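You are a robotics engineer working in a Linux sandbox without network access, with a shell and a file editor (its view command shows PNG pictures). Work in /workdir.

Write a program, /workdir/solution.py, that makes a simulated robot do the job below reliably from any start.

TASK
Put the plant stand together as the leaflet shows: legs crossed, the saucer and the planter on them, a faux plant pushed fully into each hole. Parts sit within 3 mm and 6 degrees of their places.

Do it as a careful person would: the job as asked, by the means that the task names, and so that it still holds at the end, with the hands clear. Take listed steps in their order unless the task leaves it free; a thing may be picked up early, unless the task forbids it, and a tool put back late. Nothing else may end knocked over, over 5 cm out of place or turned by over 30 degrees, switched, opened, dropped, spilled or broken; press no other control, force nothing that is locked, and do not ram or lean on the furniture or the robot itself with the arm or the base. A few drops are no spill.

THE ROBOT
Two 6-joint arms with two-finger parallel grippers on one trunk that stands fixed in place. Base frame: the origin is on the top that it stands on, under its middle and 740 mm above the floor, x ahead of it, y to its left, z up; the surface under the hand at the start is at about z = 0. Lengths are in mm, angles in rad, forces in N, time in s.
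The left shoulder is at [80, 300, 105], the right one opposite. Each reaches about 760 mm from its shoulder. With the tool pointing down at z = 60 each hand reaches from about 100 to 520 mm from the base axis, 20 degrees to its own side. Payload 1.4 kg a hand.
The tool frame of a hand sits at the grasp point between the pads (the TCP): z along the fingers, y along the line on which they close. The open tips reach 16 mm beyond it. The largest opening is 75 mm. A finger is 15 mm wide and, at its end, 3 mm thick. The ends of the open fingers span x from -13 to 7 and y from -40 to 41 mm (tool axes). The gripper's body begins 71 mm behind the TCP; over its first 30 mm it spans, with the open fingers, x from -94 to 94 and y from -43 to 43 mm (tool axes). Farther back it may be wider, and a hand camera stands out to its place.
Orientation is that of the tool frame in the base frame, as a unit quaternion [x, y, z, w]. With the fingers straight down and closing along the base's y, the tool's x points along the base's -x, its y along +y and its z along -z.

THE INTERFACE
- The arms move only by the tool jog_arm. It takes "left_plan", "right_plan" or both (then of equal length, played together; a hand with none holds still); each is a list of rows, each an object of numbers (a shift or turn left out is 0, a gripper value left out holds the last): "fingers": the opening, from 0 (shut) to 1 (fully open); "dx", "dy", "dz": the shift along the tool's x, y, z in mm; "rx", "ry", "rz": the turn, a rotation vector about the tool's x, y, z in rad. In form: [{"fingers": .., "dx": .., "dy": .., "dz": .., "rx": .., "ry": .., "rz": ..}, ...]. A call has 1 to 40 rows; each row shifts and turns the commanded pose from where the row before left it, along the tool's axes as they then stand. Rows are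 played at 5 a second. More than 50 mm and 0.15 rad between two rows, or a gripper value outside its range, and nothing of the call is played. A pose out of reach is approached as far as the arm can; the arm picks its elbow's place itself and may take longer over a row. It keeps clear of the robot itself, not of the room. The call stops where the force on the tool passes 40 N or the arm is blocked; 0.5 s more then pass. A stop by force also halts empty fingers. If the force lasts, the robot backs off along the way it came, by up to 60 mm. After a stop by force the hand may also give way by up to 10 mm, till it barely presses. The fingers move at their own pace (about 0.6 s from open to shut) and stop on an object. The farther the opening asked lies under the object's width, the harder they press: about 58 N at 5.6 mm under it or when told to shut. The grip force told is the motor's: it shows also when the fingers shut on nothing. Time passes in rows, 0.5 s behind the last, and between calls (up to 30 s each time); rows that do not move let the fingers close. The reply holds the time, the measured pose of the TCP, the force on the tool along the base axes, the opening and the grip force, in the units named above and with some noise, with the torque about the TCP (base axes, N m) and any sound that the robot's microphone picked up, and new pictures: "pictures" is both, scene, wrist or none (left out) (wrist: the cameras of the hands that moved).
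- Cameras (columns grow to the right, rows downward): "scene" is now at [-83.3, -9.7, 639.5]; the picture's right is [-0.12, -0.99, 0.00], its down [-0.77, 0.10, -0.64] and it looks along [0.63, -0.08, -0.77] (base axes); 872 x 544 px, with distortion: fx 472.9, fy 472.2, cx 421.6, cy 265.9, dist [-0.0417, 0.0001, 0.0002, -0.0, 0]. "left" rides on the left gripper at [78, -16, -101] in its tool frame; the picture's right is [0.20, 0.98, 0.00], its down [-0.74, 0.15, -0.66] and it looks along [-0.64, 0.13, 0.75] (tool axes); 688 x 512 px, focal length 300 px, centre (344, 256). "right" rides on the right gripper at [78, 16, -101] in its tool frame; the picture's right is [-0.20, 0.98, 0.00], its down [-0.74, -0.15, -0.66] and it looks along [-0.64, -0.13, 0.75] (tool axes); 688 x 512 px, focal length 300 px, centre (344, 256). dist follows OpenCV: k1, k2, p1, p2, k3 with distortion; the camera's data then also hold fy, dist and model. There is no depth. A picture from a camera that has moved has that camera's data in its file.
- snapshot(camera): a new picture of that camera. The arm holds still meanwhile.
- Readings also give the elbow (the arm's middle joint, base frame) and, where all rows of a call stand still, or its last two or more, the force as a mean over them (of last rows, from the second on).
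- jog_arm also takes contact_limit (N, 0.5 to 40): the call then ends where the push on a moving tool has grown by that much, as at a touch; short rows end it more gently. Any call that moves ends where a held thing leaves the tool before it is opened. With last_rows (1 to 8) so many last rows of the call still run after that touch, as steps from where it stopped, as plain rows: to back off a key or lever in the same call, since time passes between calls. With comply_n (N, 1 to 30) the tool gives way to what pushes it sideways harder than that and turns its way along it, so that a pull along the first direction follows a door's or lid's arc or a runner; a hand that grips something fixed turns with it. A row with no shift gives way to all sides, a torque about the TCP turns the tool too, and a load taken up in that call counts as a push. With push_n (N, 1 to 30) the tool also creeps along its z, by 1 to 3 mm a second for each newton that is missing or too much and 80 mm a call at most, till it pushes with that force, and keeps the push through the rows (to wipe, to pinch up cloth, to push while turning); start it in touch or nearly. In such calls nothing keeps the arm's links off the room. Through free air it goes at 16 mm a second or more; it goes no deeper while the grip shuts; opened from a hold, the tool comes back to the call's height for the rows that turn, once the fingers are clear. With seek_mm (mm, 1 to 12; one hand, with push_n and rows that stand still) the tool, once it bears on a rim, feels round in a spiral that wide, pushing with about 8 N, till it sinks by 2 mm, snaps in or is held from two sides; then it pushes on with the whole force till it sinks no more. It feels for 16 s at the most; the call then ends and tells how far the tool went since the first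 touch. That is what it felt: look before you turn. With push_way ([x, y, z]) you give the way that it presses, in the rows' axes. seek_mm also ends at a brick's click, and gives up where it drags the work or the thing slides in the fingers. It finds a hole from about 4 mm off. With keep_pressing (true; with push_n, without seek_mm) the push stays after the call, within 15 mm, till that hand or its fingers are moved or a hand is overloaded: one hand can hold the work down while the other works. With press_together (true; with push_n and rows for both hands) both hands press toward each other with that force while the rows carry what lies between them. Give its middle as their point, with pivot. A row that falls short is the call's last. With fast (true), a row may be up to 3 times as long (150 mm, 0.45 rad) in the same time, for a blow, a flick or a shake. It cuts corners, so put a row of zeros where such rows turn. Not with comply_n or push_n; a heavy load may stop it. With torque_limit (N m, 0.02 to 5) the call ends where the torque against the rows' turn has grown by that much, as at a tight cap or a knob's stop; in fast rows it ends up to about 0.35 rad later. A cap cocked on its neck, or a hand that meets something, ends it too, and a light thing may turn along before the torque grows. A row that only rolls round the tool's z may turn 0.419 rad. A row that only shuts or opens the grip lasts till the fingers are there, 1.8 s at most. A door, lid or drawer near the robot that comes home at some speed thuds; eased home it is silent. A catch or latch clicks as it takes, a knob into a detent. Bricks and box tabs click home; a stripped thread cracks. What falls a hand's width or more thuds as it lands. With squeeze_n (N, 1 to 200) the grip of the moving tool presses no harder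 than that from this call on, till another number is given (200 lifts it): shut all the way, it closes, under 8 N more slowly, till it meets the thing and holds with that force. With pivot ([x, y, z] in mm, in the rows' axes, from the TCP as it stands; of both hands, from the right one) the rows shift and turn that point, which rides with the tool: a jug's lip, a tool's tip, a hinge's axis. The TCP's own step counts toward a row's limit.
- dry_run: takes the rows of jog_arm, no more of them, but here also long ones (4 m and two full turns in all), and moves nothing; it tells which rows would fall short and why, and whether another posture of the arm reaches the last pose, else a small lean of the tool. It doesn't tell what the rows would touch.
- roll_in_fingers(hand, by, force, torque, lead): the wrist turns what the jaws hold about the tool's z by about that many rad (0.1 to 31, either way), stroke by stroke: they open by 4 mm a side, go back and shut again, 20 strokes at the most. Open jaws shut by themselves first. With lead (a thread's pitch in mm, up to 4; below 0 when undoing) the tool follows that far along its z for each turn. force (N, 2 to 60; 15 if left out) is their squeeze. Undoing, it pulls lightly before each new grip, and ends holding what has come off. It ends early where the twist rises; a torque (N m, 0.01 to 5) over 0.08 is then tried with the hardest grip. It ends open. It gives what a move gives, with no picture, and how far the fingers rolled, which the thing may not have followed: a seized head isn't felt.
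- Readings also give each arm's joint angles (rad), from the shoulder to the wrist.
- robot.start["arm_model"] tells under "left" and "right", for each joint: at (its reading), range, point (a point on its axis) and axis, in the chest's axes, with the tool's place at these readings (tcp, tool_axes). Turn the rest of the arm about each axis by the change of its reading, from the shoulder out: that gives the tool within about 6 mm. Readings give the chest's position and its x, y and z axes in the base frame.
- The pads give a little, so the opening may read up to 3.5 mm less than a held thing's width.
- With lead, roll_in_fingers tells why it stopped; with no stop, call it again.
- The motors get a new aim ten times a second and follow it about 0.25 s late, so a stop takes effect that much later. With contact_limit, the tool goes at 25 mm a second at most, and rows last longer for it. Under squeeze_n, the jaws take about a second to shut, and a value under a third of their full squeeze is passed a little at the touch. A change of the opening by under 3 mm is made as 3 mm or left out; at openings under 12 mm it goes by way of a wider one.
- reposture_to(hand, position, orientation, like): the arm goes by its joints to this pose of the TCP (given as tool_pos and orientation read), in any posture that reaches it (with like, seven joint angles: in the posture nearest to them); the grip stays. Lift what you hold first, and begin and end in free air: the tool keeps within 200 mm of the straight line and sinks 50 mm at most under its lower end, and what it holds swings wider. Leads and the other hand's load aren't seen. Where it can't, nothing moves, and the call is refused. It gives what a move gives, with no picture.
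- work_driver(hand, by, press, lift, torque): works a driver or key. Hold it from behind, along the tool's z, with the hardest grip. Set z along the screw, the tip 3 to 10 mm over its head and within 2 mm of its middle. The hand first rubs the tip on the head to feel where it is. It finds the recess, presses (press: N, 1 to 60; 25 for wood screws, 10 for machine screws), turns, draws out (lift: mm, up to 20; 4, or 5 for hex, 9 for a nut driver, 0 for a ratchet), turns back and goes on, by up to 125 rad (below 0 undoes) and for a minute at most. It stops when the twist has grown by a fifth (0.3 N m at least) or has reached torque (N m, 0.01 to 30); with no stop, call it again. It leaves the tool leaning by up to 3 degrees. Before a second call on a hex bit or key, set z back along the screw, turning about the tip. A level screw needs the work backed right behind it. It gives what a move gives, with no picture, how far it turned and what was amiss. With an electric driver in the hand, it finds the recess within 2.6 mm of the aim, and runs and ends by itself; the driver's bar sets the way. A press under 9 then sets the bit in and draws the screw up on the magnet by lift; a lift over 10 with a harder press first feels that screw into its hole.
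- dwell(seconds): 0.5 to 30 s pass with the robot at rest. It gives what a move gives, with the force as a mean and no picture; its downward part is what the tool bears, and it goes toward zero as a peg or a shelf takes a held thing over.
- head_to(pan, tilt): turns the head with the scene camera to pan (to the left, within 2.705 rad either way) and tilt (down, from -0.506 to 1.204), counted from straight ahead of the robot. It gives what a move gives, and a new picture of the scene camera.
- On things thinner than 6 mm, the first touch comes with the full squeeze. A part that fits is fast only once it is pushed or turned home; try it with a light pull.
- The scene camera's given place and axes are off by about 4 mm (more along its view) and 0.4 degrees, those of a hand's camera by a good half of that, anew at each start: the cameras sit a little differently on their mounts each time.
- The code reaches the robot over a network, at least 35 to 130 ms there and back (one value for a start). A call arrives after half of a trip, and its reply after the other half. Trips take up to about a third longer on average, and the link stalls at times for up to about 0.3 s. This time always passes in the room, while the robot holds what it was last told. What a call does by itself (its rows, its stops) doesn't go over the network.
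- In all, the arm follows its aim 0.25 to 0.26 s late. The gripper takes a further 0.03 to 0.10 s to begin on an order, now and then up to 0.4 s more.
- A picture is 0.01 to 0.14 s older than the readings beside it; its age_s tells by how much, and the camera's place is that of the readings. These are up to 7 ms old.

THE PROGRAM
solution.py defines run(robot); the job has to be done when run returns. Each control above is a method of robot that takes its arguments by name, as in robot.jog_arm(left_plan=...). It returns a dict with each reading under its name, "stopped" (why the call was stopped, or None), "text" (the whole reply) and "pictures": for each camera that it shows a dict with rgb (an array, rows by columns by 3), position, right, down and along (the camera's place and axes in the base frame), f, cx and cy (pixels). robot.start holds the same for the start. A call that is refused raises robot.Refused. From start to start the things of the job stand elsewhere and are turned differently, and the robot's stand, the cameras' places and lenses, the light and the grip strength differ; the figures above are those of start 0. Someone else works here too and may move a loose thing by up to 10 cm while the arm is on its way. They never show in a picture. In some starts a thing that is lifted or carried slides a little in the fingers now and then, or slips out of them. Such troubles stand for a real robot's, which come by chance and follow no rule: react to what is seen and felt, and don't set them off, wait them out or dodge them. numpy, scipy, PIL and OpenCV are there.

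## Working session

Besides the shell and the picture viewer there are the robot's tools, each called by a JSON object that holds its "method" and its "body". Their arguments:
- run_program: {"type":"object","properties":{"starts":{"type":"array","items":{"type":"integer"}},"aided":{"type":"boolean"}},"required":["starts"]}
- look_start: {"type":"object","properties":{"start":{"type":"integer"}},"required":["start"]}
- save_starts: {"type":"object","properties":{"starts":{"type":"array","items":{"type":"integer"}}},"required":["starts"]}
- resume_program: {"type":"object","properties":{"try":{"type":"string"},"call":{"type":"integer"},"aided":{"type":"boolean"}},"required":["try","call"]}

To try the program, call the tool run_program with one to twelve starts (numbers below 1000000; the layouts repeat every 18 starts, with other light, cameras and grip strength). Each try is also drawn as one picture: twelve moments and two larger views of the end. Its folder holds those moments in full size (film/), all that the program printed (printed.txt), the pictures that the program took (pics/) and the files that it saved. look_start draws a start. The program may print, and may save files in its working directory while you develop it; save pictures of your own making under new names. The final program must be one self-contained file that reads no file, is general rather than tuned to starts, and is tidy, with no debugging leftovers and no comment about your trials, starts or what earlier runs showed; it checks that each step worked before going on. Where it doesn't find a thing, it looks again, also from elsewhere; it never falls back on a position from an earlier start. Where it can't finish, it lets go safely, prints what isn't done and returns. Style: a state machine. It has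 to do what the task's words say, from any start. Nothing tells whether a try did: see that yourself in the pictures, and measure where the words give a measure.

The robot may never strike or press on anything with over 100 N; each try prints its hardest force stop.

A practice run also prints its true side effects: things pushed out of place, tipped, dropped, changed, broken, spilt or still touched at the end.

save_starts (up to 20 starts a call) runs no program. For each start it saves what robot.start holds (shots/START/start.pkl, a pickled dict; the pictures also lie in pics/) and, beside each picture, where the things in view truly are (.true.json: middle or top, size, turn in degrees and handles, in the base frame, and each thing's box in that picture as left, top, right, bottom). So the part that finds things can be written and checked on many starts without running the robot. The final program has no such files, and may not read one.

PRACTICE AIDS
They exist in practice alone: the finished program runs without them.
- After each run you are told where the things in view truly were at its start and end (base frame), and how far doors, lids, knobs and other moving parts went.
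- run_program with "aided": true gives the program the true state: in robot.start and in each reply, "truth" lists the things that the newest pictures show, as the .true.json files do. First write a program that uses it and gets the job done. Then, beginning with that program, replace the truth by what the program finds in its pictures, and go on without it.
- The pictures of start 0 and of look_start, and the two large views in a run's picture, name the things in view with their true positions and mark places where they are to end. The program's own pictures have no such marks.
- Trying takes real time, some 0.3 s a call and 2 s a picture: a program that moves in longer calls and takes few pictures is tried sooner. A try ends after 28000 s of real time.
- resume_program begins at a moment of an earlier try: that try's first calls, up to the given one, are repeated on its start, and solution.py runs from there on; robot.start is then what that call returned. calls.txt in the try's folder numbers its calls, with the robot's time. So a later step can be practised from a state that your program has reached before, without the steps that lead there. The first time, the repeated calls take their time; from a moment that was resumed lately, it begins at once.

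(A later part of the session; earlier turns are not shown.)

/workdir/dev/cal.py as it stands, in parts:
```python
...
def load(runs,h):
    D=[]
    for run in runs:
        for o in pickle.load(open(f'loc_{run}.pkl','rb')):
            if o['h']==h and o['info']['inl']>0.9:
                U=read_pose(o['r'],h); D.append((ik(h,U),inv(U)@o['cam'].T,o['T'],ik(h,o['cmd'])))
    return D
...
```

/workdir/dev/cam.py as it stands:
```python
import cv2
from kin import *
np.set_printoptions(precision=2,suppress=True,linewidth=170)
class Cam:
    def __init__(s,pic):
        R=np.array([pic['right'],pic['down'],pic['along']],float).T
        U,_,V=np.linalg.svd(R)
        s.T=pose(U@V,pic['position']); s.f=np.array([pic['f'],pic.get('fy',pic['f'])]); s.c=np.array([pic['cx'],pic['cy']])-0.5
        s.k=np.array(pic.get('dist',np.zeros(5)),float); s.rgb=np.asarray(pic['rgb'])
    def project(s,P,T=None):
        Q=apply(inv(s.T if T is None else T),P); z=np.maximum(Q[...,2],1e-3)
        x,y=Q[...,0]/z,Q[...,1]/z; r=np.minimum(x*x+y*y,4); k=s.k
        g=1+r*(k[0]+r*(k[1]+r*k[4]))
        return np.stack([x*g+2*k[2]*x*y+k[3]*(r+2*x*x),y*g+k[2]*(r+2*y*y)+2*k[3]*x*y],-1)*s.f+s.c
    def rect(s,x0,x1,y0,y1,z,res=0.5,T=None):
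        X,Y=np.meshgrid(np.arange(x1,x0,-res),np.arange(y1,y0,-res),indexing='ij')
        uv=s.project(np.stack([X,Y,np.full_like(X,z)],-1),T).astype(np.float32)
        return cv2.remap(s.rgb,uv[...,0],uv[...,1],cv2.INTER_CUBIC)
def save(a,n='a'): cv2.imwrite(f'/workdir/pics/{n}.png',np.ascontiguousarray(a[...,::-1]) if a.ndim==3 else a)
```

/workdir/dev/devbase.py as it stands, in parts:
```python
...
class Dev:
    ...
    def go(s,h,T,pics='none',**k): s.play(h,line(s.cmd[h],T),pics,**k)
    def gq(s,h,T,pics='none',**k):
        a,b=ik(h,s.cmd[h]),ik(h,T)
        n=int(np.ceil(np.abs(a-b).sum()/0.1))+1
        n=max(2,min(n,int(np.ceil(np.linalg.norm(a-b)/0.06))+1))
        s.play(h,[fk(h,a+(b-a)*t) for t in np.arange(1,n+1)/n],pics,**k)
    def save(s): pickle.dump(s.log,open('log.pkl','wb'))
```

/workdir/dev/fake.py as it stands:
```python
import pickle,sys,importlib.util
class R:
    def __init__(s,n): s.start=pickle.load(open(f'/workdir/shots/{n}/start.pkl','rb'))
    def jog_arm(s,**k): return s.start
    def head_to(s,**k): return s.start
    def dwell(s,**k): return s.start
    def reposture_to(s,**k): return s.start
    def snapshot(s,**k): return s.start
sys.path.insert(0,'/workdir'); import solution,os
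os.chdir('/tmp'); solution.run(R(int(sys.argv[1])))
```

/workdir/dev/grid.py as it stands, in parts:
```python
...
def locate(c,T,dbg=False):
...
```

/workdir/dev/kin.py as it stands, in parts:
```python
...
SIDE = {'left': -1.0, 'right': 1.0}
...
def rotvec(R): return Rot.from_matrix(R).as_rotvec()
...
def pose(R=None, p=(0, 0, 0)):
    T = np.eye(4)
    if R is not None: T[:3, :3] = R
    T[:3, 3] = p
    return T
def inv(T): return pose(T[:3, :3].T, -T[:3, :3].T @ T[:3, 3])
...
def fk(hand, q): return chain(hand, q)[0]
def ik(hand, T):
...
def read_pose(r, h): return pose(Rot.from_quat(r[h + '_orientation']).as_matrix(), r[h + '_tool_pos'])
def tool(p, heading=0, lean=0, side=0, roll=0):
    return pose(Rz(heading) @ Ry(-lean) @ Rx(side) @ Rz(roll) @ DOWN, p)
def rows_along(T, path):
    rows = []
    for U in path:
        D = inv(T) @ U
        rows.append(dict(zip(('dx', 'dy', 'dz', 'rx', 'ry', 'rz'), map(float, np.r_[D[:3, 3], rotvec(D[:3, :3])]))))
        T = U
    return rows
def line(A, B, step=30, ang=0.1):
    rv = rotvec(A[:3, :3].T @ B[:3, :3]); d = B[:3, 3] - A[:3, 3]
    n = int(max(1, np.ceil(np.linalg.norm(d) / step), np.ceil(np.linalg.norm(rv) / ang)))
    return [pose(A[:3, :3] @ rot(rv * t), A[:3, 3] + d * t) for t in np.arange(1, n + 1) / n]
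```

```bash
cd /workdir; cat dev/cal.py; cat dev/cal2.py; cat dev/fing.py; cat dev/fixloc.py; cat dev/sheet.py; cat dev/plane.py; cat dev/e4.py; ls runs/008_start7 runs/008_start7/*
```

```text
from cam import *
import pickle,sys
from scipy.optimize import least_squares
def load(runs,h):
    D=[]
    for run in runs:
        for o in pickle.load(open(f'loc_{run}.pkl','rb')):
            if o['h']==h and o['info']['inl']>0.9:
                U=read_pose(o['r'],h); D.append((ik(h,U),inv(U)@o['cam'].T,o['T'],ik(h,o['cmd'])))
    return D
def nudge(T,x): return pose(rot(x[:3])@T[:3,:3],T[:3,3]+x[3:])
def grav(h,q):
    T,P,A=chain(h,q)
    c=[(P[1]+P[2])/2,(P[2]+P[3])/2,P[3],P[4],apply(T,[-44,0,-100])]; m=[1.4,1.0,0.4,0.3,0.7]
    return np.array([sum(m[k]*np.cross(c[k]-P[j],[0,0,-9.81e-3])@A[j] for k in range(5) if k+1>=j) for j in range(6)])
if __name__=='__main__':
  for runs in (['005_start11','006_start11'],['005_start29']):
    for h in SIDE:
        D=load(runs,h); C=D[0][1].copy(); C[:3,3]=np.mean([d[1][:3,3] for d in D],0); C[:3,:3]=Rot.from_matrix([d[1][:3,:3] for d in D]).mean().as_matrix()
        def res(x,pw,full):
            o=[]
            for q,_,T,qc in D:
                g=grav(h,q)
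                U=fk(h,q+x[:6]+(x[12:18]*g+x[18:24]*np.tanh((qc-q)/0.004) if full else 0))@nudge(C,x[6:12])
                e=T[:3,3]-U[:3,3]; e[:2]=(e[:2]+10)%20-10
                o.append(np.r_[e*[pw,pw,1],np.degrees(rotvec(T[:3,:3]@U[:3,:3].T))*4])
            return np.r_[np.ravel(o),x[:6]/0.04,x[6:9]/0.005,x[9:12]/2,x[12:]/0.03]
        x=np.zeros(24)
        x=least_squares(res,x,args=(0,0),x_scale='jac').x
        for full in (0,1):
            x=least_squares(res,x,args=(1,full),x_scale='jac',loss='soft_l1').x
            e=res(x,1,full)[:len(D)*6].reshape(-1,6); e[:,3:]/=4
            print(runs[0],h,len(D),'off',np.degrees(x[:6]),'cam',np.degrees(x[6:9]),x[9:12],'rms',e.std(0))
        print('    flex',np.degrees(x[12:18]),'lash',np.degrees(x[18:24]))
        if runs[0]=='005_start11' and h=='left': print(C,C[:3,:3].round(4).tolist())
from cal import *
for runs in (['005_start11','006_start11'],['005_start29']):
    for h in SIDE:
        D=load(runs,h); C=D[0][1].copy(); C[:3,3]=np.mean([d[1][:3,3] for d in D],0); C[:3,:3]=Rot.from_matrix([d[1][:3,:3] for d in D]).mean().as_matrix()
        def res(x,pw,full):
            o=[]
            for q,_,T,qc in D:
                g=grav(h,q)
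                U=fk(h,q+x[:6]+(x[12:18]*g+x[18:24]*np.tanh((qc-q)/0.004) if full else 0)+(x[30:36]*q if full>2 else 0))@nudge(C,x[6:12])
                if full>1: U=pose(rot(x[24:27]),x[27:30])@U
                e=T[:3,3]-U[:3,3]; e[:2]=(e[:2]+10)%20-10
                o.append(np.r_[e*[pw,pw,1],np.degrees(rotvec(T[:3,:3]@U[:3,:3].T))*4])
            return np.r_[np.ravel(o),x[:6]/0.04,x[6:9]/0.005,x[9:12]/2,x[12:27]/0.03,x[27:30]/5,x[30:]/0.02]
        x=np.zeros(36)
        x=least_squares(res,x,args=(0,0),x_scale='jac').x
        for full in (1,2,3):
            x=least_squares(res,x,args=(1,full),x_scale='jac',loss='soft_l1').x
            e=res(x,1,full)[:len(D)*6].reshape(-1,6); e[:,3:]/=4
            print(runs[0],h,len(D),'off',np.degrees(x[:6]),'cam',np.degrees(x[6:9]),x[9:12],'rms',e.std(0))
        print('    flex',np.degrees(x[12:18]),'lash',np.degrees(x[18:24]),'base',np.degrees(x[24:27]),x[27:30],'gain',np.degrees(x[30:]))
from cam import *
import pickle,glob
from scipy.optimize import least_squares
from scipy.ndimage import map_coordinates
MOUNT={h:pose(np.array([[-0.203*s,-0.7388,-0.6427],[0.9792,-0.1532*s,-0.1333*s],[0,-0.6563,0.7545]]),[78.2,16.2*s,-100.3]) for h,s in SIDE.items()}
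for h in SIDE:
    U,_,V=np.linalg.svd(MOUNT[h][:3,:3]); MOUNT[h][:3,:3]=U@V
# silhouette polyline per finger (|y| given): back edge, tip back, tip front inner, tip front outer, kink, base outer
P0=np.array([[-33,37.5,-16],[-10,37.5,16],[3,37.5,16],[3,39.5,16],[4,45,-14],[5,62,-45.]])
def samples(P,s):
    X=[];D=[]
    for a,b,n in ((0,1,14),(1,2,4),(2,3,2),(3,4,14),(4,5,14)):
        t=(np.arange(n)+.5)/n; t=.08+.84*t
        X.append(P[a]+t[:,None]*(P[b]-P[a])); D.append(np.tile(P[b]-P[a],(n,1)))
    return np.vstack(X)*[1,s,1],np.vstack(D)*[1,s,1]
def geo(c,M,P):
    U=[];N=[]
    for s in (-1,1):
        X,D=samples(P,s); u=c.project(X,M); t=c.project(X+D*.01,M)-u; t/=np.linalg.norm(t,axis=1,keepdims=True)
        U.append(u);N.append(t[:,::-1]*[1,-1]*s)
    return np.vstack(U),np.vstack(N)
def search(g,u,n,w):
    t=np.arange(-w,w+.1,.5); p=u[:,None]+t[:,None]*n[:,None]
    v=map_coordinates(g,[p[...,1],p[...,0]],order=1); d=v[:,2:]-v[:,:-2]
    k=np.clip(np.argmax(d,1),1,d.shape[1]-2); i=np.arange(len(k)); a,b,cc=d[i,k-1],d[i,k],d[i,k+1]
    o=t[k+1]+.5*np.clip(.5*(a-cc)/np.minimum(a-2*b+cc,-1e-6),-1,1)
    return u+o[:,None]*n,b>8
D=[]
for f in sorted(glob.glob('../shots/*/start.pkl')):
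    S=pickle.load(open(f,'rb'))
    for h in SIDE:
        c=Cam(S['pictures'][h]); D.append([h,c,cv2.GaussianBlur(c.rgb.astype(np.float32).mean(2),(0,0),.7),np.zeros(6),f])
def mount(h,x): return pose(rot(x[:3])@MOUNT[h][:3,:3],MOUNT[h][:3,3]+x[3:])
P=P0.copy()
u,n=geo(D[0][1],MOUNT['left'],P); print(u[25],n[25],u[25+48],n[25+48])
for it,w in enumerate((14,10,6,4,3,2.5,2.5)):
    obs=[]
    for d in D:
        h,c,g,x,_=d
        u,n=geo(c,mount(h,x),P); e,ok=search(g,u,n,w)
        f=lambda x:np.r_[((geo(c,mount(h,x),P)[0]-e)*n).sum(1)*ok,x[:3]/0.004*.3,x[3:]/2.5*.3]
        d[3]=least_squares(f,x,loss='cauchy',f_scale=max(.4,w/5),x_scale='jac').x; obs.append((e,n,ok))
    def Pof(y):
        Q=P0.copy(); Q[0,0]+=y[0];Q[1,0]+=y[1];Q[1,2]+=y[2];Q[2:4,0]+=y[3];Q[2:4,2]+=y[4];Q[3,1]+=y[5];Q[4,1:]+=y[6:8];Q[5,1]+=y[8];Q[:3,1]+=y[9];Q[4,0]+=y[10];Q[5,0]+=y[11]; return Q
    m=np.mean([d[3] for d in D],0)*[0,1,0,1,0,1]
    for d in D: d[3]=d[3]-m
    if it==0:y=np.zeros(12)
    f=lambda y:np.concatenate([((geo(d[1],mount(d[0],d[3]),Pof(y))[0]-e)*n).sum(1)*ok for d,(e,n,ok) in zip(D,obs)]+[y*.3])
    r=least_squares(f,y,loss='cauchy',f_scale=max(.4,w/5)); y=r.x; P=Pof(y)
    print(w,np.median(np.abs(r.fun)),m)
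print(P)
for h in SIDE:
    X=np.array([d[3] for d in D if d[0]==h]); print(h,'mean',np.degrees(X[:,:3].mean(0)),X[:,3:].mean(0),'std',np.degrees(X[:,:3].std(0)),X[:,3:].std(0))
for d in D:
    if '/11/' in d[4] or '/7/' in d[4]: print(d[4],d[0],np.degrees(d[3][:3]),d[3][3:])
ims=[]
for d in D[:4]:
    a=cv2.resize(d[1].rgb[170:370,90:600],None,fx=1.7,fy=1.7)
    for u in geo(d[1],mount(d[0],d[3]),P)[0]: cv2.circle(a,(int((u[0]-90+.5)*1.7),int((u[1]-170+.5)*1.7)),1,(255,0,0),-1)
    ims.append(a)
save(np.vstack([np.hstack(ims[:2]),np.hstack(ims[2:])]))
from cal import *
runs=['005_start11','006_start11']
out={}
for h in SIDE:
    D=load(runs,h); C=D[0][1].copy(); C[:3,3]=np.mean([d[1][:3,3] for d in D],0); C[:3,:3]=Rot.from_matrix([d[1][:3,:3] for d in D]).mean().as_matrix()
    def pred(x,q,qc):
        return pose(rot(x[24:27]),x[27:30])@fk(h,q+x[:6]+x[12:18]*grav(h,q)+x[18:24]*np.tanh((qc-q)/0.004))@nudge(C,x[6:12])
    def res(x,pw):
        o=[]
        for q,_,T,qc in D:
            U=pred(x,q,qc); e=T[:3,3]-U[:3,3]; e[:2]=(e[:2]+10)%20-10
            o.append(np.r_[e*[pw,pw,1],np.degrees(rotvec(T[:3,:3]@U[:3,:3].T))*4])
        return np.r_[np.ravel(o),x[:6]/0.04,x[6:9]/0.005,x[9:12]/2,x[12:27]/0.01,x[27:30]/5]
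    x=least_squares(res,np.zeros(30),args=(0,),x_scale='jac').x
    x=least_squares(res,x,args=(1,),x_scale='jac',loss='soft_l1').x
    x[27:29]=(x[27:29]+10)%20-10
    print(h,res(x,1)[:len(D)*6].reshape(-1,6).std(0),x[27:30])
    for run in runs:
        L=pickle.load(open(f'../runs/{run}/log.pkl','rb')); loc={o['r']['clock']:o for o in pickle.load(open(f'loc_{run}.pkl','rb')) if o['h']==h}
        k=0
        for l in L:
            if h in l['r']['pictures']:
                c=Cam(l['r']['pictures'][h]); U=pred(x,ik(h,read_pose(l['r'],h)),ik(h,l['cmd'])); o=loc.get(l['r']['clock'])
                if o and o['info']['inl']>0.9:
                    T=o['T'].copy(); T[:2,3]-=np.round((T[:2,3]-U[:2,3])/20)*20; U=T
                c.T=U; out[run[:3],h[0],k]=c; k+=1
pickle.dump(out,open('cams11.pkl','wb'))
import sys,glob
from PIL import Image,ImageDraw
def sheet(files,out,cols=4,w=430,rot=True):
    ims=[]
    for f in files:
        im=Image.open(f).convert('RGB')
        if rot and 'scene' not in f and 'film' not in f: im=im.rotate(180)
        im=im.resize((w,int(w*im.size[1]/im.size[0])),Image.LANCZOS)
        ImageDraw.Draw(im).text((3,3),f.split('/')[-1],fill=(255,0,0)); ims.append(im)
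    h=max(i.size[1] for i in ims)
    M=Image.new('RGB',(w*cols,h*((len(ims)+cols-1)//cols)))
    for i,im in enumerate(ims): M.paste(im,((i%cols)*w,(i//cols)*h))
    M.save(out)
if __name__=='__main__':
    sheet(sys.argv[3:],'/workdir/pics/a.png',int(sys.argv[1]),int(sys.argv[2]))
from cam import *
import pickle
C=pickle.load(open('cams11.pkl','rb'))
def plane(c,o,u,v,ur,vr,res=0.2,tick=10):
    o,u,v=map(np.array,(o,u,v))
    U,V=np.meshgrid(np.arange(ur[0],ur[1],res),np.arange(vr[1],vr[0],-res))
    uv=c.project(o+U[...,None]*u+V[...,None]*v).astype(np.float32)
    a=cv2.remap(c.rgb,uv[...,0],uv[...,1],cv2.INTER_CUBIC)
    a=(255*(a/255.)**0.7).astype(np.uint8)
    for x in range(int(np.ceil(ur[0]/tick))*tick,int(ur[1]),tick):
        for y in range(int(np.ceil(vr[0]/tick))*tick,int(vr[1]),tick):
            cv2.circle(a,(int(round((x-ur[0])/res)),int(round((vr[1]-y)/res))),1,(255,0,0),-1)
        cv2.putText(a,str(x),(int((x-ur[0])/res)-8,a.shape[0]-3),0,0.35,(255,0,255))
    for y in range(int(np.ceil(vr[0]/tick))*tick,int(vr[1]),tick): cv2.putText(a,str(y),(0,int((vr[1]-y)/res)+3),0,0.35,(255,0,255))
    return a
if __name__=='__main__':
    a=plane(C['006','r',0],[360,3,6],[0,-1,0],[0,0,1],(-85,85),(-5,130))
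    b=plane(C['006','r',2],[428,-205,6],[1,0,0],[0,0,1],(-85,85),(-5,130))
    c=plane(C['006','r',1],[360,3,6],[0,-1,0],[0,0,1],(-85,85),(-5,130))
    d=plane(C['006','r',0],[428,-189,6],[-1,0,0],[0,0,1],(-85,85),(-5,130))
    save(np.vstack([np.hstack([a,b]),np.hstack([c,d])]))
def run(robot):
    d=Dev(robot)
    for h in SIDE:
        sg=-SIDE[h]
        d.go(h,tool([400,292*sg,140]))
        d.go(h,tool([400,292*sg,220],lean=0.45))
    d.gq('left',tool([170,100,120],-1.1,0.0))
    d.gq('left',tool([170,100,70],-1.1,0.0))
    d.gq('right',tool([330,-380,120],-0.2,0.0))
    d.gq('right',tool([330,-380,95],-0.2,0.0))
    for f in (1,.8,.6,.4,.2,.08,0,1):
        r=robot.jog_arm(left_plan=[{'fingers':f}]+[{}]*5,right_plan=[{'fingers':f}]+[{}]*5,pictures='wrist'); d.log.append(dict(h='both',r=r)); print(f,r['left_width'],r['right_width'],r['left_finger_force'],list(r['pictures']))
    d.gq('left',tool([170,100,150],-1.1,0.1))
    d.gq('left',tool([250,250,250],-0.3,0.6))
    d.gq('right',tool([330,-380,200],-0.2,0.4))
    d.gq('left',tool([340,90,330],-np.pi/2,1.2))
    for T,f in ((tool([330,-100,200],0,0.5),1),(tool([330,-100,200],0,0.5),0),(tool([330,-60,230],1.57,0.9),1),(tool([330,-60,230],1.57,0.9),0)):
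        d.gq('right',T)
        r=robot.jog_arm(left_plan=[{}]*6,right_plan=[{'fingers':f}]+[{}]*5,pictures='both'); d.log.append(dict(h='both',r=r));print(list(r['pictures']))
        r=robot.snapshot(camera='left'); d.log.append(dict(h='snap',r=r)); print(r.keys())
    d.save()
runs/008_start7/calls.txt
runs/008_start7/film.png
runs/008_start7/log.pkl
runs/008_start7/printed.txt
runs/008_start7/solution.py

runs/008_start7:
calls.txt
film
film.png
log.pkl
pics
printed.txt
solution.py

runs/008_start7/film:
00_0s.png
01_9s.png
02_20s.png
03_26s.png
04_33s.png
05_38s.png
06_50s.png
07_52s.png
08_55s.png
09_62s.png
10_68s.png
11_68s.png

runs/008_start7/pics:
000_left.json
000_left.png
000_right.json
000_right.png
000_scene.json
000_scene.png
011_left.json
011_left.png
011_right.json
011_right.png
012_left.json
012_left.png
012_right.json
012_right.png
013_left.json
013_left.png
013_right.json
013_right.png
015_left.json
015_left.png
015_right.json
015_right.png
016_left.json
016_left.png
016_right.json
016_right.png
017_left.json
017_left.png
017_right.json
017_right.png
019_left.json
019_left.png
019_right.json
019_right.png
020_left.json
020_left.png
020_right.json
020_right.png
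030_left.json
030_left.png
030_right.json
030_right.png
030_scene.json
030_scene.png
031_left.json
031_left.png
033_left.json
033_left.png
033_right.json
033_right.png
033_scene.json
033_scene.png
034_left.json
034_left.png
037_left.json
037_left.png
037_right.json
037_right.png
037_scene.json
037_scene.png
038_left.json
038_left.png
040_left.json
040_left.png
040_right.json
040_right.png
040_scene.json
040_scene.png
041_left.json
041_left.png
```

```bash
cd /workdir; python3 - <<'E'
import json,glob
for n in range(18):
    D={}
    for f in sorted(glob.glob(f'shots/{n}/pics/*.true.json')):
        for t in json.load(open(f))['things']:
            D[(t['name'],tuple(t['centre']))]=t
    s=f'{n}: '
    for k,t in sorted(D.items()):
        if 'leaflet' in k[0] or 'frame' in k[0]: continue
        s+=f" {k[0].split()[-1][:4]}{tuple(int(x) for x in k[1])}"+(f"y{int(t['yaw'])}" if 'board' not in k[0] and 'saucer' not in k[0] else '')+(f"t{t['tilt']}" if t['tilt'] else '')
    print(s)
E
python3 dev/sheet.py 3 560 $(for n in 1 3 4 5 7 8 9 10 11 13 15 17; do echo shots/$n/pics/000_scene.png; done)
```

```text
0:  cact(436, 11, 21)y13t90 succ(124, -200, 29)y85 succ(256, -356, 29)y55 sauc(266, 264, 14) boar(368, 3, 15) plan(435, 290, 47)y170
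1:  cact(506, -32, 21)y-53t90 succ(103, -88, 29)y-120 succ(157, -196, 29)y52 sauc(243, 322, 14) boar(368, 103, 15) plan(449, 359, 47)y60
2:  cact(455, 140, 21)y173t90 succ(166, -133, 29)y-34 succ(276, -281, 29)y11 sauc(253, 346, 14) boar(368, 103, 15) plan(434, 372, 47)y-95
3:  cact(470, -56, 21)y130t90 succ(196, -125, 29)y-53 succ(216, -229, 29)y-108 sauc(261, 337, 14) boar(368, 103, 15) plan(445, 398, 47)y51
4:  cact(260, 231, 21)y125t90 succ(166, -170, 28)y143t167 succ(222, -77, 35)y-109 sauc(277, 349, 14) boar(368, 103, 15) plan(452, 301, 47)y-134
5:  cact(480, 236, 21)y-106t90 succ(118, -88, 29)y88 succ(133, -9, 28)y-122t167 sauc(247, 374, 14) boar(368, 203, 15) plan(442, 472, 47)y41
6:  cact(357, -16, 21)y115t90 succ(145, -206, 29)y110 succ(165, -80, 29)y83 sauc(289, 321, 14) boar(368, 103, 15) plan(457, 216, 47)y101
7:  cact(319, -98, 21)y36t90 succ(225, -324, 35)y83 sauc(278, 107, 14) boar(368, -97, 15) plan(448, 118, 47)y-90
8:  cact(220, 94, 21)y54t90 succ(148, -178, 27)y50t124 succ(221, -253, 29)y91 sauc(238, 228, 14) boar(318, 53, 15) plan(398, 268, 47)y-90
9:  cact(485, -30, 21)y-109t90 succ(150, -445, 29)y3 succ(184, -279, 29)y-130 sauc(266, 83, 14) boar(368, -97, 15) plan(423, 108, 47)y178
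10:  cact(511, 55, 21)y-24t90 succ(69, -93, 28)y105t167 succ(243, -143, 35)y-53 sauc(288, 278, 14) boar(368, 103, 15) plan(452, 378, 47)y36
11:  cact(472, -14, 21)y23t90 succ(123, -174, 29)y106 succ(243, -381, 29)y49 sauc(248, 176, 14) boar(368, 3, 15) plan(448, 218, 47)y-90
12:  cact(404, -35, 21)y-121t90 succ(119, -106, 29)y144 succ(271, -267, 29)y58 sauc(259, 291, 14) boar(368, 103, 15) plan(448, 335, 47)y113
13:  cact(307, 108, 21)y-16t90 succ(110, -73, 29)y-101 succ(144, -159, 29)y-74 sauc(289, 354, 14) boar(368, 103, 15) plan(433, 331, 47)y89
14:  cact(417, 15, 21)y120t90 succ(178, -167, 29)y-23 succ(255, -285, 29)y53 sauc(271, 289, 14) boar(368, 103, 15) plan(448, 359, 47)y-118
15:  cact(463, 37, 21)y125t90 succ(154, -156, 29)y-64 succ(227, -253, 29)y-180 sauc(244, 238, 14) boar(368, 53, 15) plan(439, 305, 47)y135
16:  cact(284, 78, 21)y48t90 succ(208, -84, 29)y-144 succ(231, -181, 35)y25 sauc(280, 332, 14) boar(368, 103, 15) plan(446, 391, 47)y-105
17:  cact(429, 110, 21)y146t90 succ(135, -107, 29)y-140 succ(179, -216, 29)y-75 sauc(308, 318, 14) boar(368, 103, 15) plan(448, 318, 47)y-90
```

View /workdir/pics/a.png

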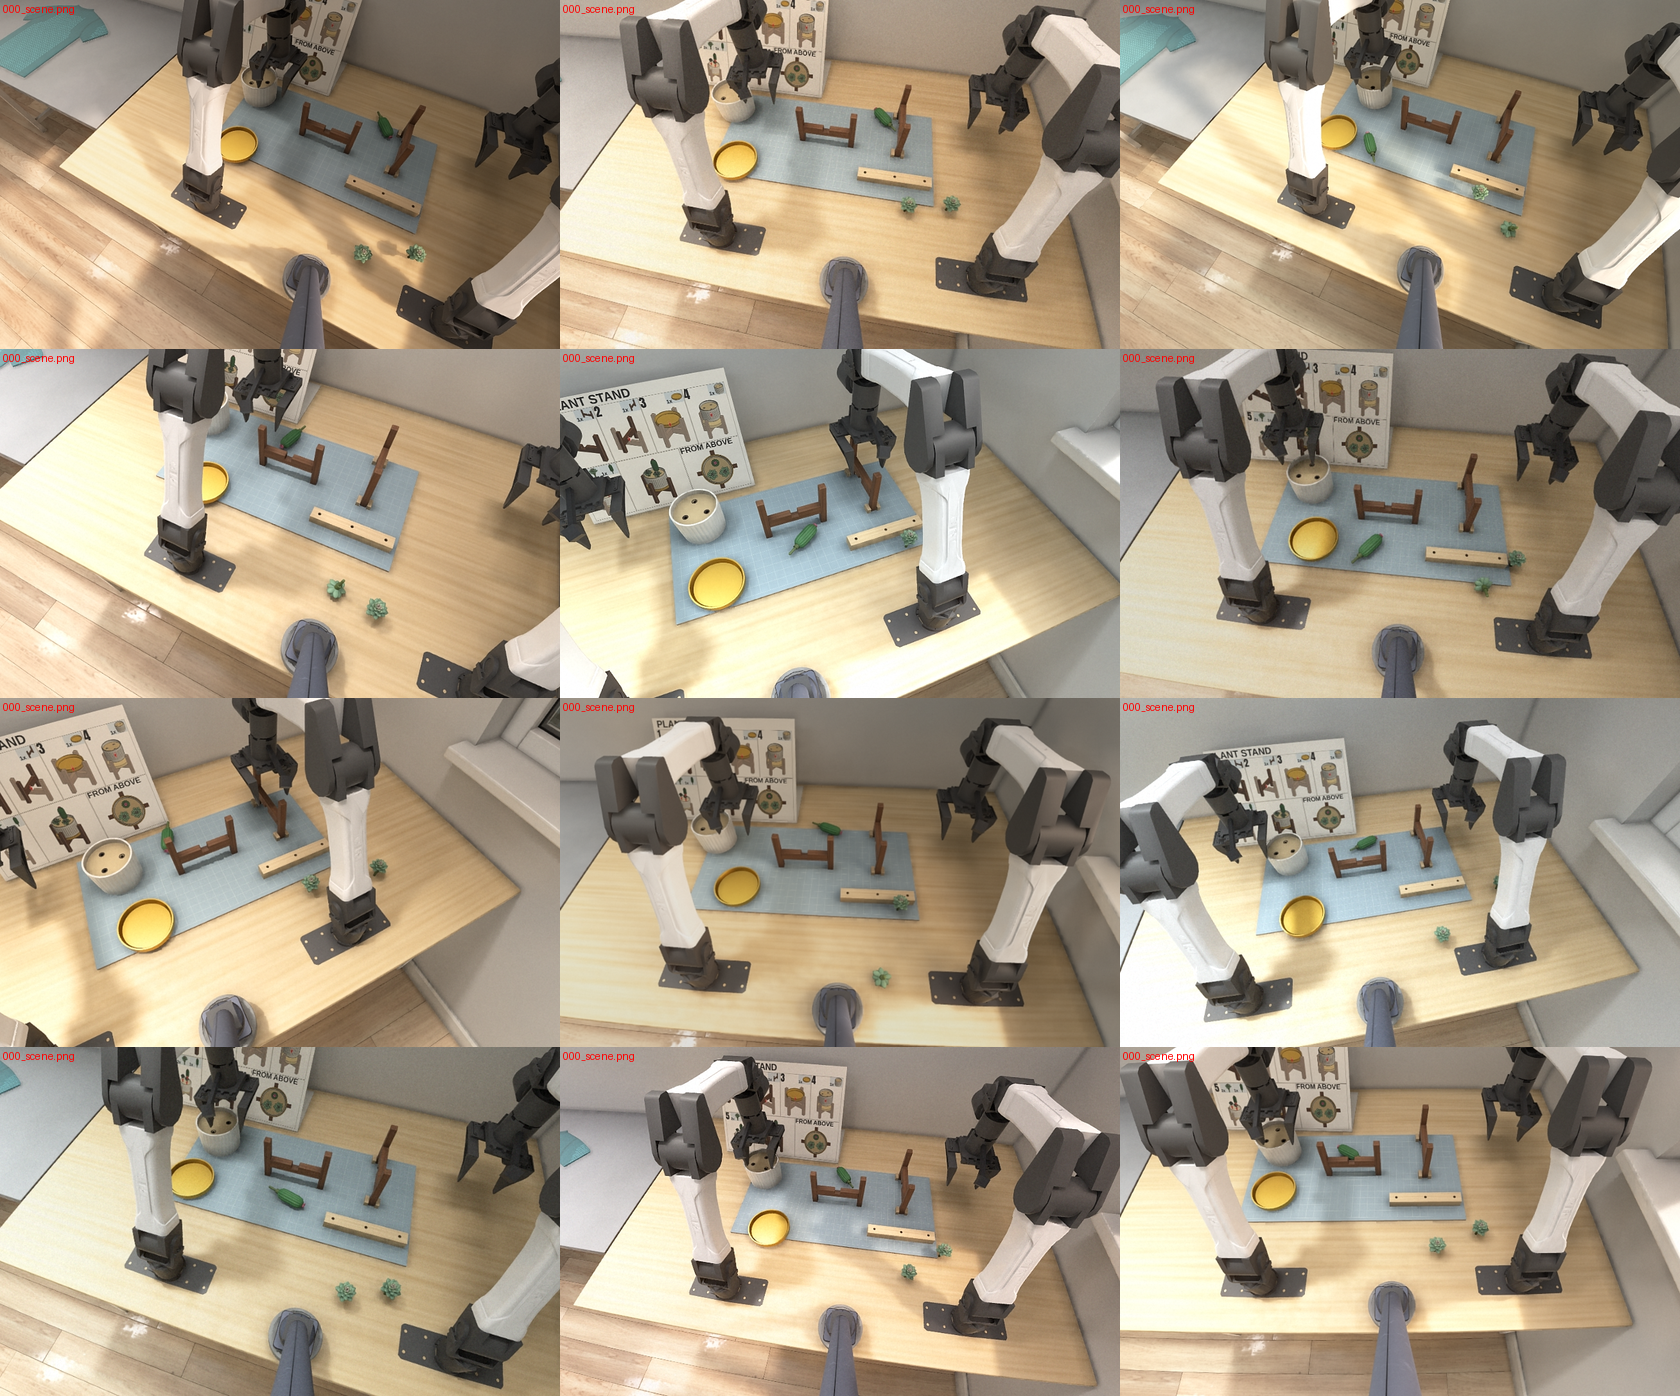

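```bash
cd /workdir/dev; cat > e5.py <<'E'
def run(robot):
    d=Dev(robot)
    for h in SIDE:
        sg=-SIDE[h]
        d.go(h,tool([400,292*sg,140]))
        d.go(h,tool([400,292*sg,220],lean=0.45))
    d.gq('left',tool([300,170,200],-0.5,0.3,0.2))
    d.gq('right',tool([400,-130,200],0.5,0.45,-0.1))
    q0={h:ik(h,d.cmd[h]) for h in SIDE}
    w=np.radians([0.55,1.1,1.1,1.25,1.1,0.75])
    A=list(np.arange(0,2.1,.5))+list(np.arange(1.75,-2.1,-.25))+list(np.arange(-1.75,2.1,.25))+[1,0,-.5,.5,0]
    for a in A:
        k={}
        for h in SIDE:
            T=fk(h,q0[h]+a*w); k[h+'_plan']=rows_along(d.cmd[h],[T])+[{}]*4; d.cmd[h]=T
        r=robot.jog_arm(pictures='wrist',**k); d.log.append(dict(h='both',r=r,cmd=dict(d.cmd),a=a))
    d.save()
E
cat kin.py devbase.py e5.py > ../solution.py; python3 fake.py 11 | tail -3
```

```text
right cmd [ 400. -292.  220.] err [ -0.9  -0.3 -97.6] [ 1.2  26.36 -0.08] None [0.5, 0.4, -0.1] 0.0 
left cmd [300. 170. 200.] err [ 99.1 123.2 -84.5] [-7.84 19.78 27.03] None [-0.5, -0.1, 0.2] 0.0 
right cmd [ 400. -130.  200.] err [  -0.9 -162.3  -77.6] [  0.13  27.44 -26.92] None [0.5, 0.4, -0.1] 0.0 
```

{"method": "run_program", "body": {"starts": [11]}}

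```text
start 11: the program ran to its end; ended at 79 s after 48 calls; force stops 0; side effects: none; picture: runs/009_start11/film.png
truly, at the start (base frame, mm): crossing leg frame middle [428.0, -197.0, 69.0], turned 0.0 degrees; gilt saucer middle [248.0, 176.0, 14.0], turned 81.0 degrees; white planter middle [448.0, 218.0, 47.0], turned -90.0 degrees; faux cactus middle [472.0, -14.0, 21.0], turned 23.0 degrees; faux succulent middle [123.0, -174.0, 29.0], turned 106.0 degrees; faux succulent middle [243.0, -381.0, 29.0], turned 49.0 degrees; plant stand leaflet middle [644.0, 209.0, 133.0], turned -92.0 degrees; notched leg frame middle [368.0, 3.0, 69.0], turned -90.0 degrees; planter project board middle [368.0, 3.0, 15.0], turned -90.0 degrees
truly, at the end (base frame, mm): crossing leg frame middle [428.0, -197.0, 69.0], turned 0.0 degrees; gilt saucer middle [248.0, 176.0, 14.0], turned 81.0 degrees; white planter middle [448.0, 218.0, 47.0], turned -90.0 degrees; faux cactus middle [472.0, -14.0, 21.0], turned 23.0 degrees; faux succulent middle [123.0, -174.0, 29.0], turned 106.0 degrees; faux succulent middle [243.0, -381.0, 29.0], turned 49.0 degrees; notched leg frame middle [368.0, 3.0, 69.0], turned -90.0 degrees; planter project board middle [368.0, 3.0, 15.0], turned -90.0 degrees; plant stand leaflet middle [644.0, 209.0, 133.0], turned -92.0 degrees
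left cmd [400. 292. 140.] err [ 2.6 -0.3 -4.7] [-0.92 -1.15  0.34] None [-3.1, 0.4, -3.2] 0.8 
left cmd [400. 292. 220.] err [-4.1 -0.2 -2.6] [-0.87  1.55 -0.32] None [6.0, 1.2, 6.4] 2.4 
right cmd [ 400. -292.  140.] err [ 2.8  1.  -4.2] [ 1.15 -0.69  0.  ] None [-5.1, -1.4, -4.5] 3.2 
right cmd [ 400. -292.  220.] err [-1.4 -0.3 -0.8] [0.76 1.41 0.29] None [6.1, -0.5, 6.1] 4.9 
left cmd [300. 170. 200.] err [ 6.3 -5.8 -1.7] [-1.02  0.11 -0.78] None [6.3, -3.9, 3.9] 8.1 
right cmd [ 400. -130.  200.] err [-10.9  -6.5  -2.8] [ 0.28  2.   -0.64] None [-6.8, -4.4, -6.2] 10.8
```

```bash
cd /workdir/dev; cat > h1.py <<'E'
from grid import *
import pickle
L=[l for l in pickle.load(open('../runs/009_start11/log.pkl','rb')) if 'a' in l]
M=pose(None,[368,3,6])
import matplotlib; matplotlib.use('Agg'); import matplotlib.pyplot as plt
fig,ax=plt.subplots(4,6,figsize=(19,11))
for k,h in enumerate(SIDE):
    Q=[];C=[];T=[]
    prev=None
    for l in L:
        c=Cam(l['r']['pictures'][h]); U=read_pose(l['r'],h)
        t,info=locate(c,inv(M)@c.T if prev is None else prev@c.T)
        prev=t@inv(c.T)
        Q.append(ik(h,U)); C.append(ik(h,l['cmd'][h])); T.append((M@t,c.T,U))
    Q=np.array(Q);C=np.array(C)
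    # true joint change through the first view's error
    E=T[0][0]@inv(T[0][1]); mount=inv(T[0][2])@T[0][1]
    G=np.array([ik(h,inv(E)@t@inv(mount)) for t,_,_ in T])
    for j in range(6):
        ax[2*k,j].plot(np.degrees(C[:,j]-C[0,j]),np.degrees(Q[:,j]-C[0,j]),'.-'); ax[2*k,j].grid()
        ax[2*k+1,j].plot(np.degrees(C[:,j]-Q[:,j]),np.degrees(G[:,j]-Q[:,j]),'.-'); ax[2*k+1,j].grid()
plt.tight_layout(); plt.savefig('../pics/a.png',dpi=85)
E
python3 h1.py
```

```text
Traceback (most recent call last):
  File "/workdir/dev/h1.py", line 5, in <module>
    import matplotlib; matplotlib.use('Agg'); import matplotlib.pyplot as plt
    ^^^^^^^^^^^^^^^^^
ModuleNotFoundError: No module named 'matplotlib'
```

```bash
cd /workdir/dev; cat > plot.py <<'E'
import numpy as np,cv2
def plot(series,w=280,h=220,title=''):
    a=np.full((h,w,3),255,np.uint8)
    X=np.concatenate([np.asarray(s[0],float) for s in series]);Y=np.concatenate([np.asarray(s[1],float) for s in series])
    x0,x1,y0,y1=X.min(),X.max()+1e-9,Y.min(),Y.max()+1e-9
    f=lambda x,y:(int(40+(x-x0)/(x1-x0)*(w-50)),int(h-20-(y-y0)/(y1-y0)*(h-35)))
    for t in np.linspace(0,1,5):
        x=x0+t*(x1-x0);y=y0+t*(y1-y0)
        cv2.line(a,f(x,y0),f(x,y1),(220,220,220));cv2.line(a,f(x0,y),f(x1,y),(220,220,220))
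        cv2.putText(a,f'{x:.3g}',(f(x,y0)[0]-14,h-5),0,.35,(0,0,0));cv2.putText(a,f'{y:.2f}' if abs(y1-y0)<10 else f'{y:.0f}',(0,f(x0,y)[1]+3),0,.35,(0,0,0))
    for s,c in zip(series,[(200,0,0),(0,0,220),(0,150,0),(0,150,150),(150,0,150),(0,0,0)]*3):
        P=[f(x,y) for x,y in zip(*s)]
        for p,q in zip(P,P[1:]): cv2.line(a,p,q,c,1,cv2.LINE_AA)
        for p in P: cv2.circle(a,p,2,c,-1)
    cv2.putText(a,title,(45,11),0,.4,(0,0,0))
    return a
def grid(ims,cols,name='a'):
    ims=list(ims)
    while len(ims)%cols: ims.append(np.zeros_like(ims[0]))
    cv2.imwrite(f'/workdir/pics/{name}.png',np.vstack([np.hstack(ims[i:i+cols]) for i in range(0,len(ims),cols)]))
E
python3 - <<'E'
s=open('h1.py').read()
s=s.replace("import matplotlib; matplotlib.use('Agg'); import matplotlib.pyplot as plt\nfig,ax=plt.subplots(4,6,figsize=(19,11))","import plot; ims=[]")
s=s[:s.index("    for j in range(6):")]+"""    ims+=[plot.plot([(np.degrees(C[:,j]-C[0,j]),np.degrees(Q[:,j]-C[0,j]))]) for j in range(6)]
    ims+=[plot.plot([(np.degrees(C[:,j]-Q[:,j]),np.degrees(G[:,j]-Q[:,j]))]) for j in range(6)]
plot.grid(ims,6)
"""
open('h1.py','w').write(s)
E
python3 h1.py
```

```text
Traceback (most recent call last):
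  File "/workdir/dev/h1.py", line 17, in <module>
    G=np.array([ik(h,inv(E)@t@inv(mount)) for t,_,_ in T])
ValueError: setting an array element with a sequence. The requested array has an inhomogeneous shape after 1 dimensions. The detected shape was (42,) + inhomogeneous part.
```

View /workdir/pics/a.png

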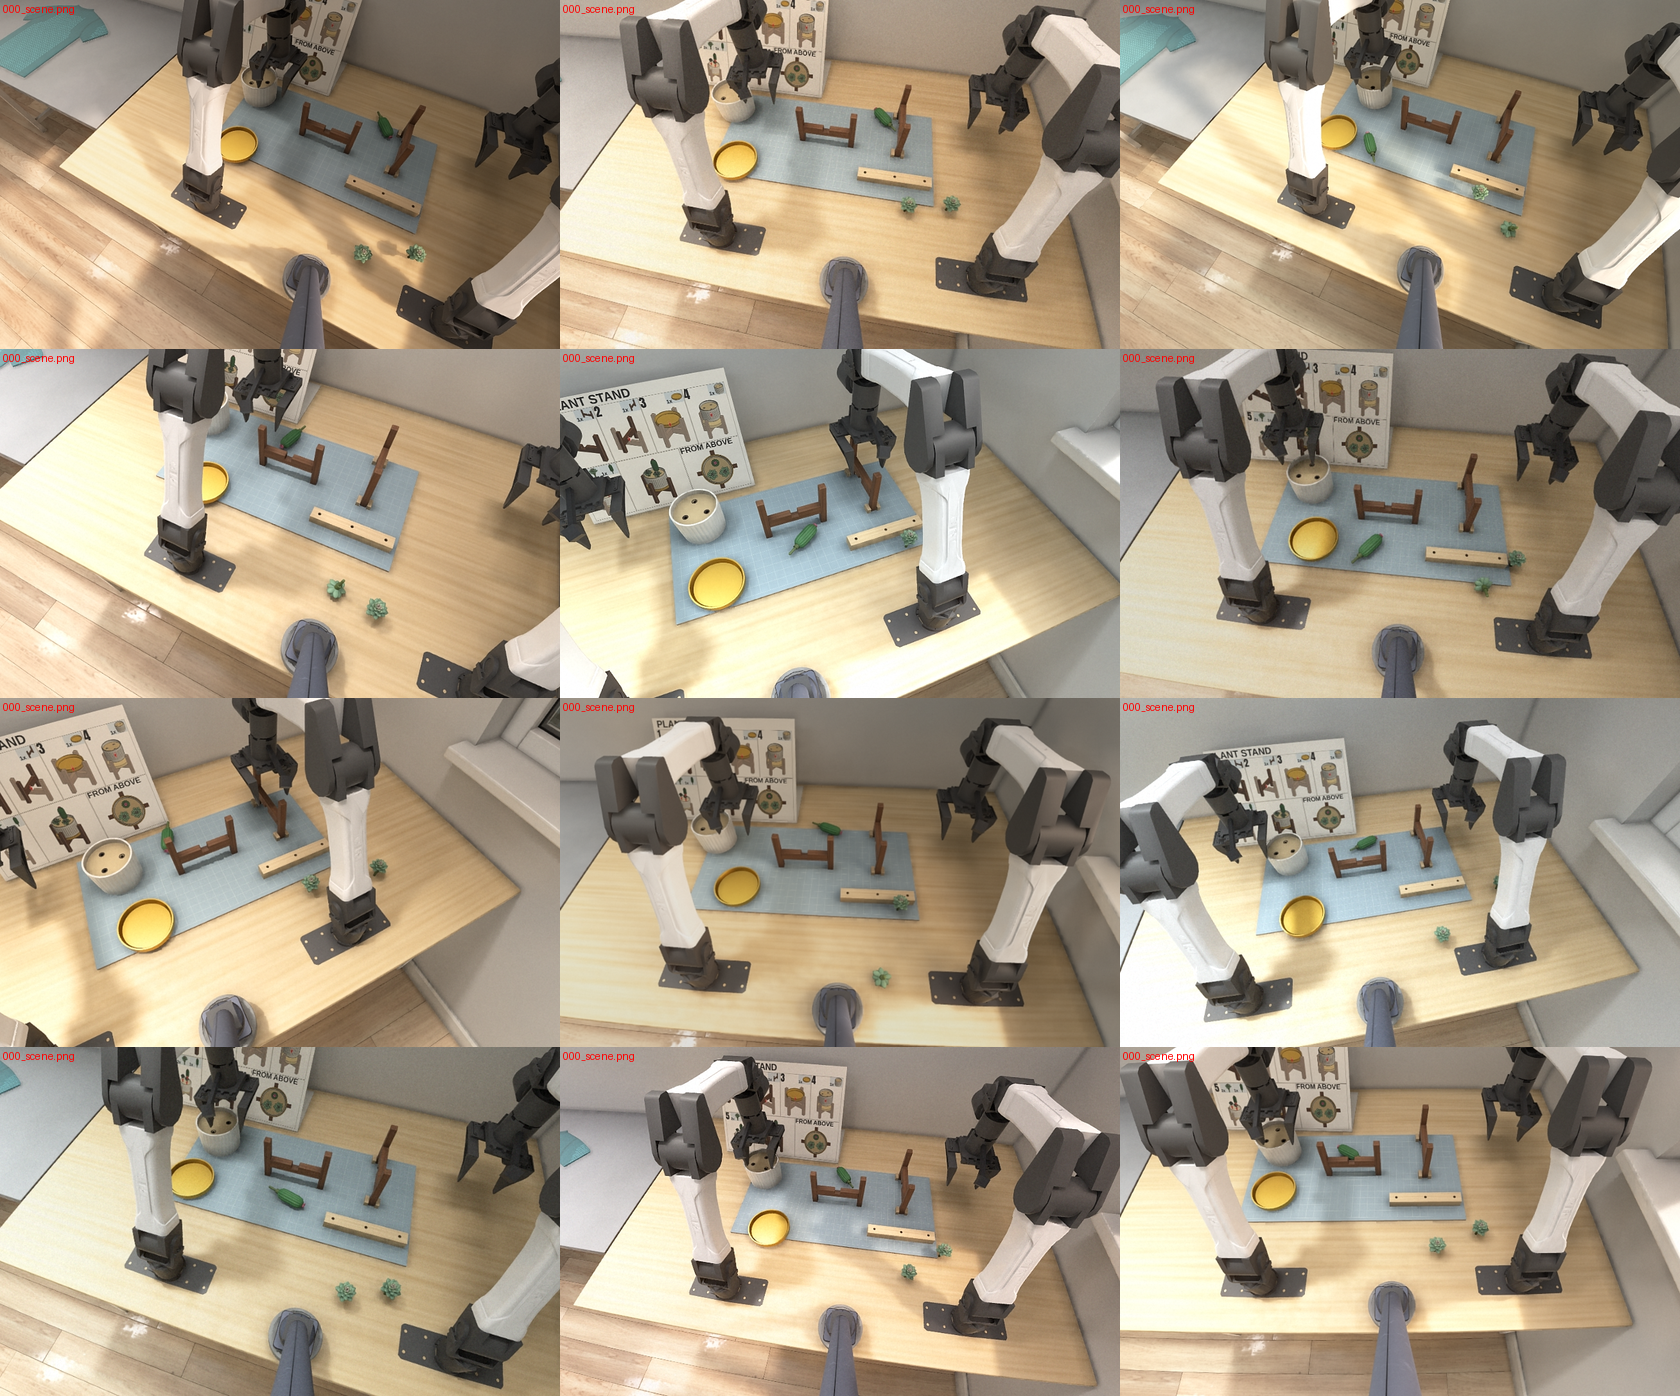

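```bash
cd /workdir/dev; cat > h0.py <<'E'
from grid import *
import pickle
L=[l for l in pickle.load(open('../runs/009_start11/log.pkl','rb')) if 'a' in l]
M=pose(None,[368,3,6])
for h in SIDE:
    for l in L[:42:6]:
        c=Cam(l['r']['pictures'][h])
        t,info=locate(c,inv(M)@c.T); t=M@t
        print(h,t[:3,3]-c.T[:3,3],np.degrees(rotvec(t[:3,:3]@c.T[:3,:3].T)),info)
E
python3 h0.py; python3 sheet.py 2 500 ../runs/009_start11/pics/010_left.png ../runs/009_start11/pics/010_right.png
```

```text
left [ 9.94 -8.22 -0.78] [-1.24 -3.65  3.31] {'n': 4293, 'inl': 0.9827626368506872, 'med': 0.17408900451469733, 'cell': (0, -20, 0), 'c0': 113}
left [ 9.05 -9.   -1.8 ] [-0.98 -4.12  3.03] {'n': 4406, 'inl': 0.9847934634589196, 'med': 0.17324040171542013, 'cell': (0, -20, 0), 'c0': 99}
left [ 9.54 -8.63 -2.01] [-0.88 -4.06  3.38] {'n': 4424, 'inl': 0.9771699819168174, 'med': 0.17779365705497968, 'cell': (0, -20, 0), 'c0': 102}
left [ 9.42 -7.88 -1.15] [-1.15 -3.78  3.5 ] {'n': 4124, 'inl': 0.9733268671193016, 'med': 0.18481316447000282, 'cell': (0, -20, 0), 'c0': 119}
left [ 8.46 -8.3  -0.91] [-1.5  -3.59  3.18] {'n': 3867, 'inl': 0.9767261442979054, 'med': 0.1948049053755128, 'cell': (0, -20, 0), 'c0': 122}
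left [ 8.82 -8.32 -0.96] [-1.44 -3.74  2.97] {'n': 4267, 'inl': 0.9800796812749004, 'med': 0.18028464103128017, 'cell': (0, -20, 0), 'c0': 111}
left [ 8.92 -9.02 -1.9 ] [-1.08 -4.13  2.89] {'n': 4325, 'inl': 0.9801156069364162, 'med': 0.17330443431461026, 'cell': (0, -20, 0), 'c0': 98}
right [-1.76  4.56 -0.71] [-0.2   0.88 -2.5 ] {'n': 2767, 'inl': 0.9743404409107337, 'med': 0.19374341687364396, 'cell': (0, 0, 0), 'c0': 0}
right [-1.66  4.73 -0.14] [-0.55  0.7  -2.58] {'n': 3357, 'inl': 0.9830205540661304, 'med': 0.17861819128700512, 'cell': (0, 0, 0), 'c0': 0}
right [17.56  6.24 -0.69] [-0.45  0.97 -2.04] {'n': 3056, 'inl': 0.981675392670157, 'med': 0.19490106761488765, 'cell': (0, -20, 0), 'c0': 418}
right [-1.77  5.98 -0.96] [-0.18  1.18 -1.97] {'n': 2307, 'inl': 0.988729952319029, 'med': 0.17928276837652768, 'cell': (0, 0, 0), 'c0': 0}
right [-1.08  5.42 -0.63] [-0.11  1.09 -2.26] {'n': 2156, 'inl': 0.9916512059369202, 'med': 0.18253754912282444, 'cell': (0, 0, 0), 'c0': 0}
right [19.82  4.47  0.02] [-0.25  0.88 -2.64] {'n': 2253, 'inl': 0.9844651575676875, 'med': 0.19614206619521768, 'cell': (0, -20, 0), 'c0': 524}
right [18.94  4.26  0.12] [-0.57  0.66 -2.67] {'n': 2970, 'inl': 0.9838383838383838, 'med': 0.19836719378427553, 'cell': (0, -20, 0), 'c0': 427}Traceback (most recent call last):
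  File "/workdir/dev/sheet.py", line 15, in <module>
    sheet(sys.argv[3:],'/workdir/pics/a.png',int(sys.argv[1]),int(sys.argv[2]))
    ~~~~~^^^^^^^^^^^^^^^^^^^^^^^^^^^^^^^^^^^^^^^^^^^^^^^^^^^^^^^^^^^^^^^^^^^^^^
  File "/workdir/dev/sheet.py", line 6, in sheet
    im=Image.open(f).convert('RGB')
       ~~~~~~~~~~^^^
    fp = builtins.open(filename, "rb")
FileNotFoundError: [Errno 2] No such file or directory: '../runs/009_start11/pics/010_left.png'
```

```bash
cd /workdir/dev; python3 - <<'E'
s=open('h1.py').read()
s=s.replace("        prev=t@inv(c.T)\n","        if prev is not None: t[:2,3]-=np.round((t[:2,3]-(prev@c.T)[:2,3])/20)*20\n        else:\n            t[:2,3]+=info['cell'][1:]; prev=t@inv(c.T)\n")
open('h1.py','w').write(s)
E
python3 h1.py && echo ok
```

```text
ok
```

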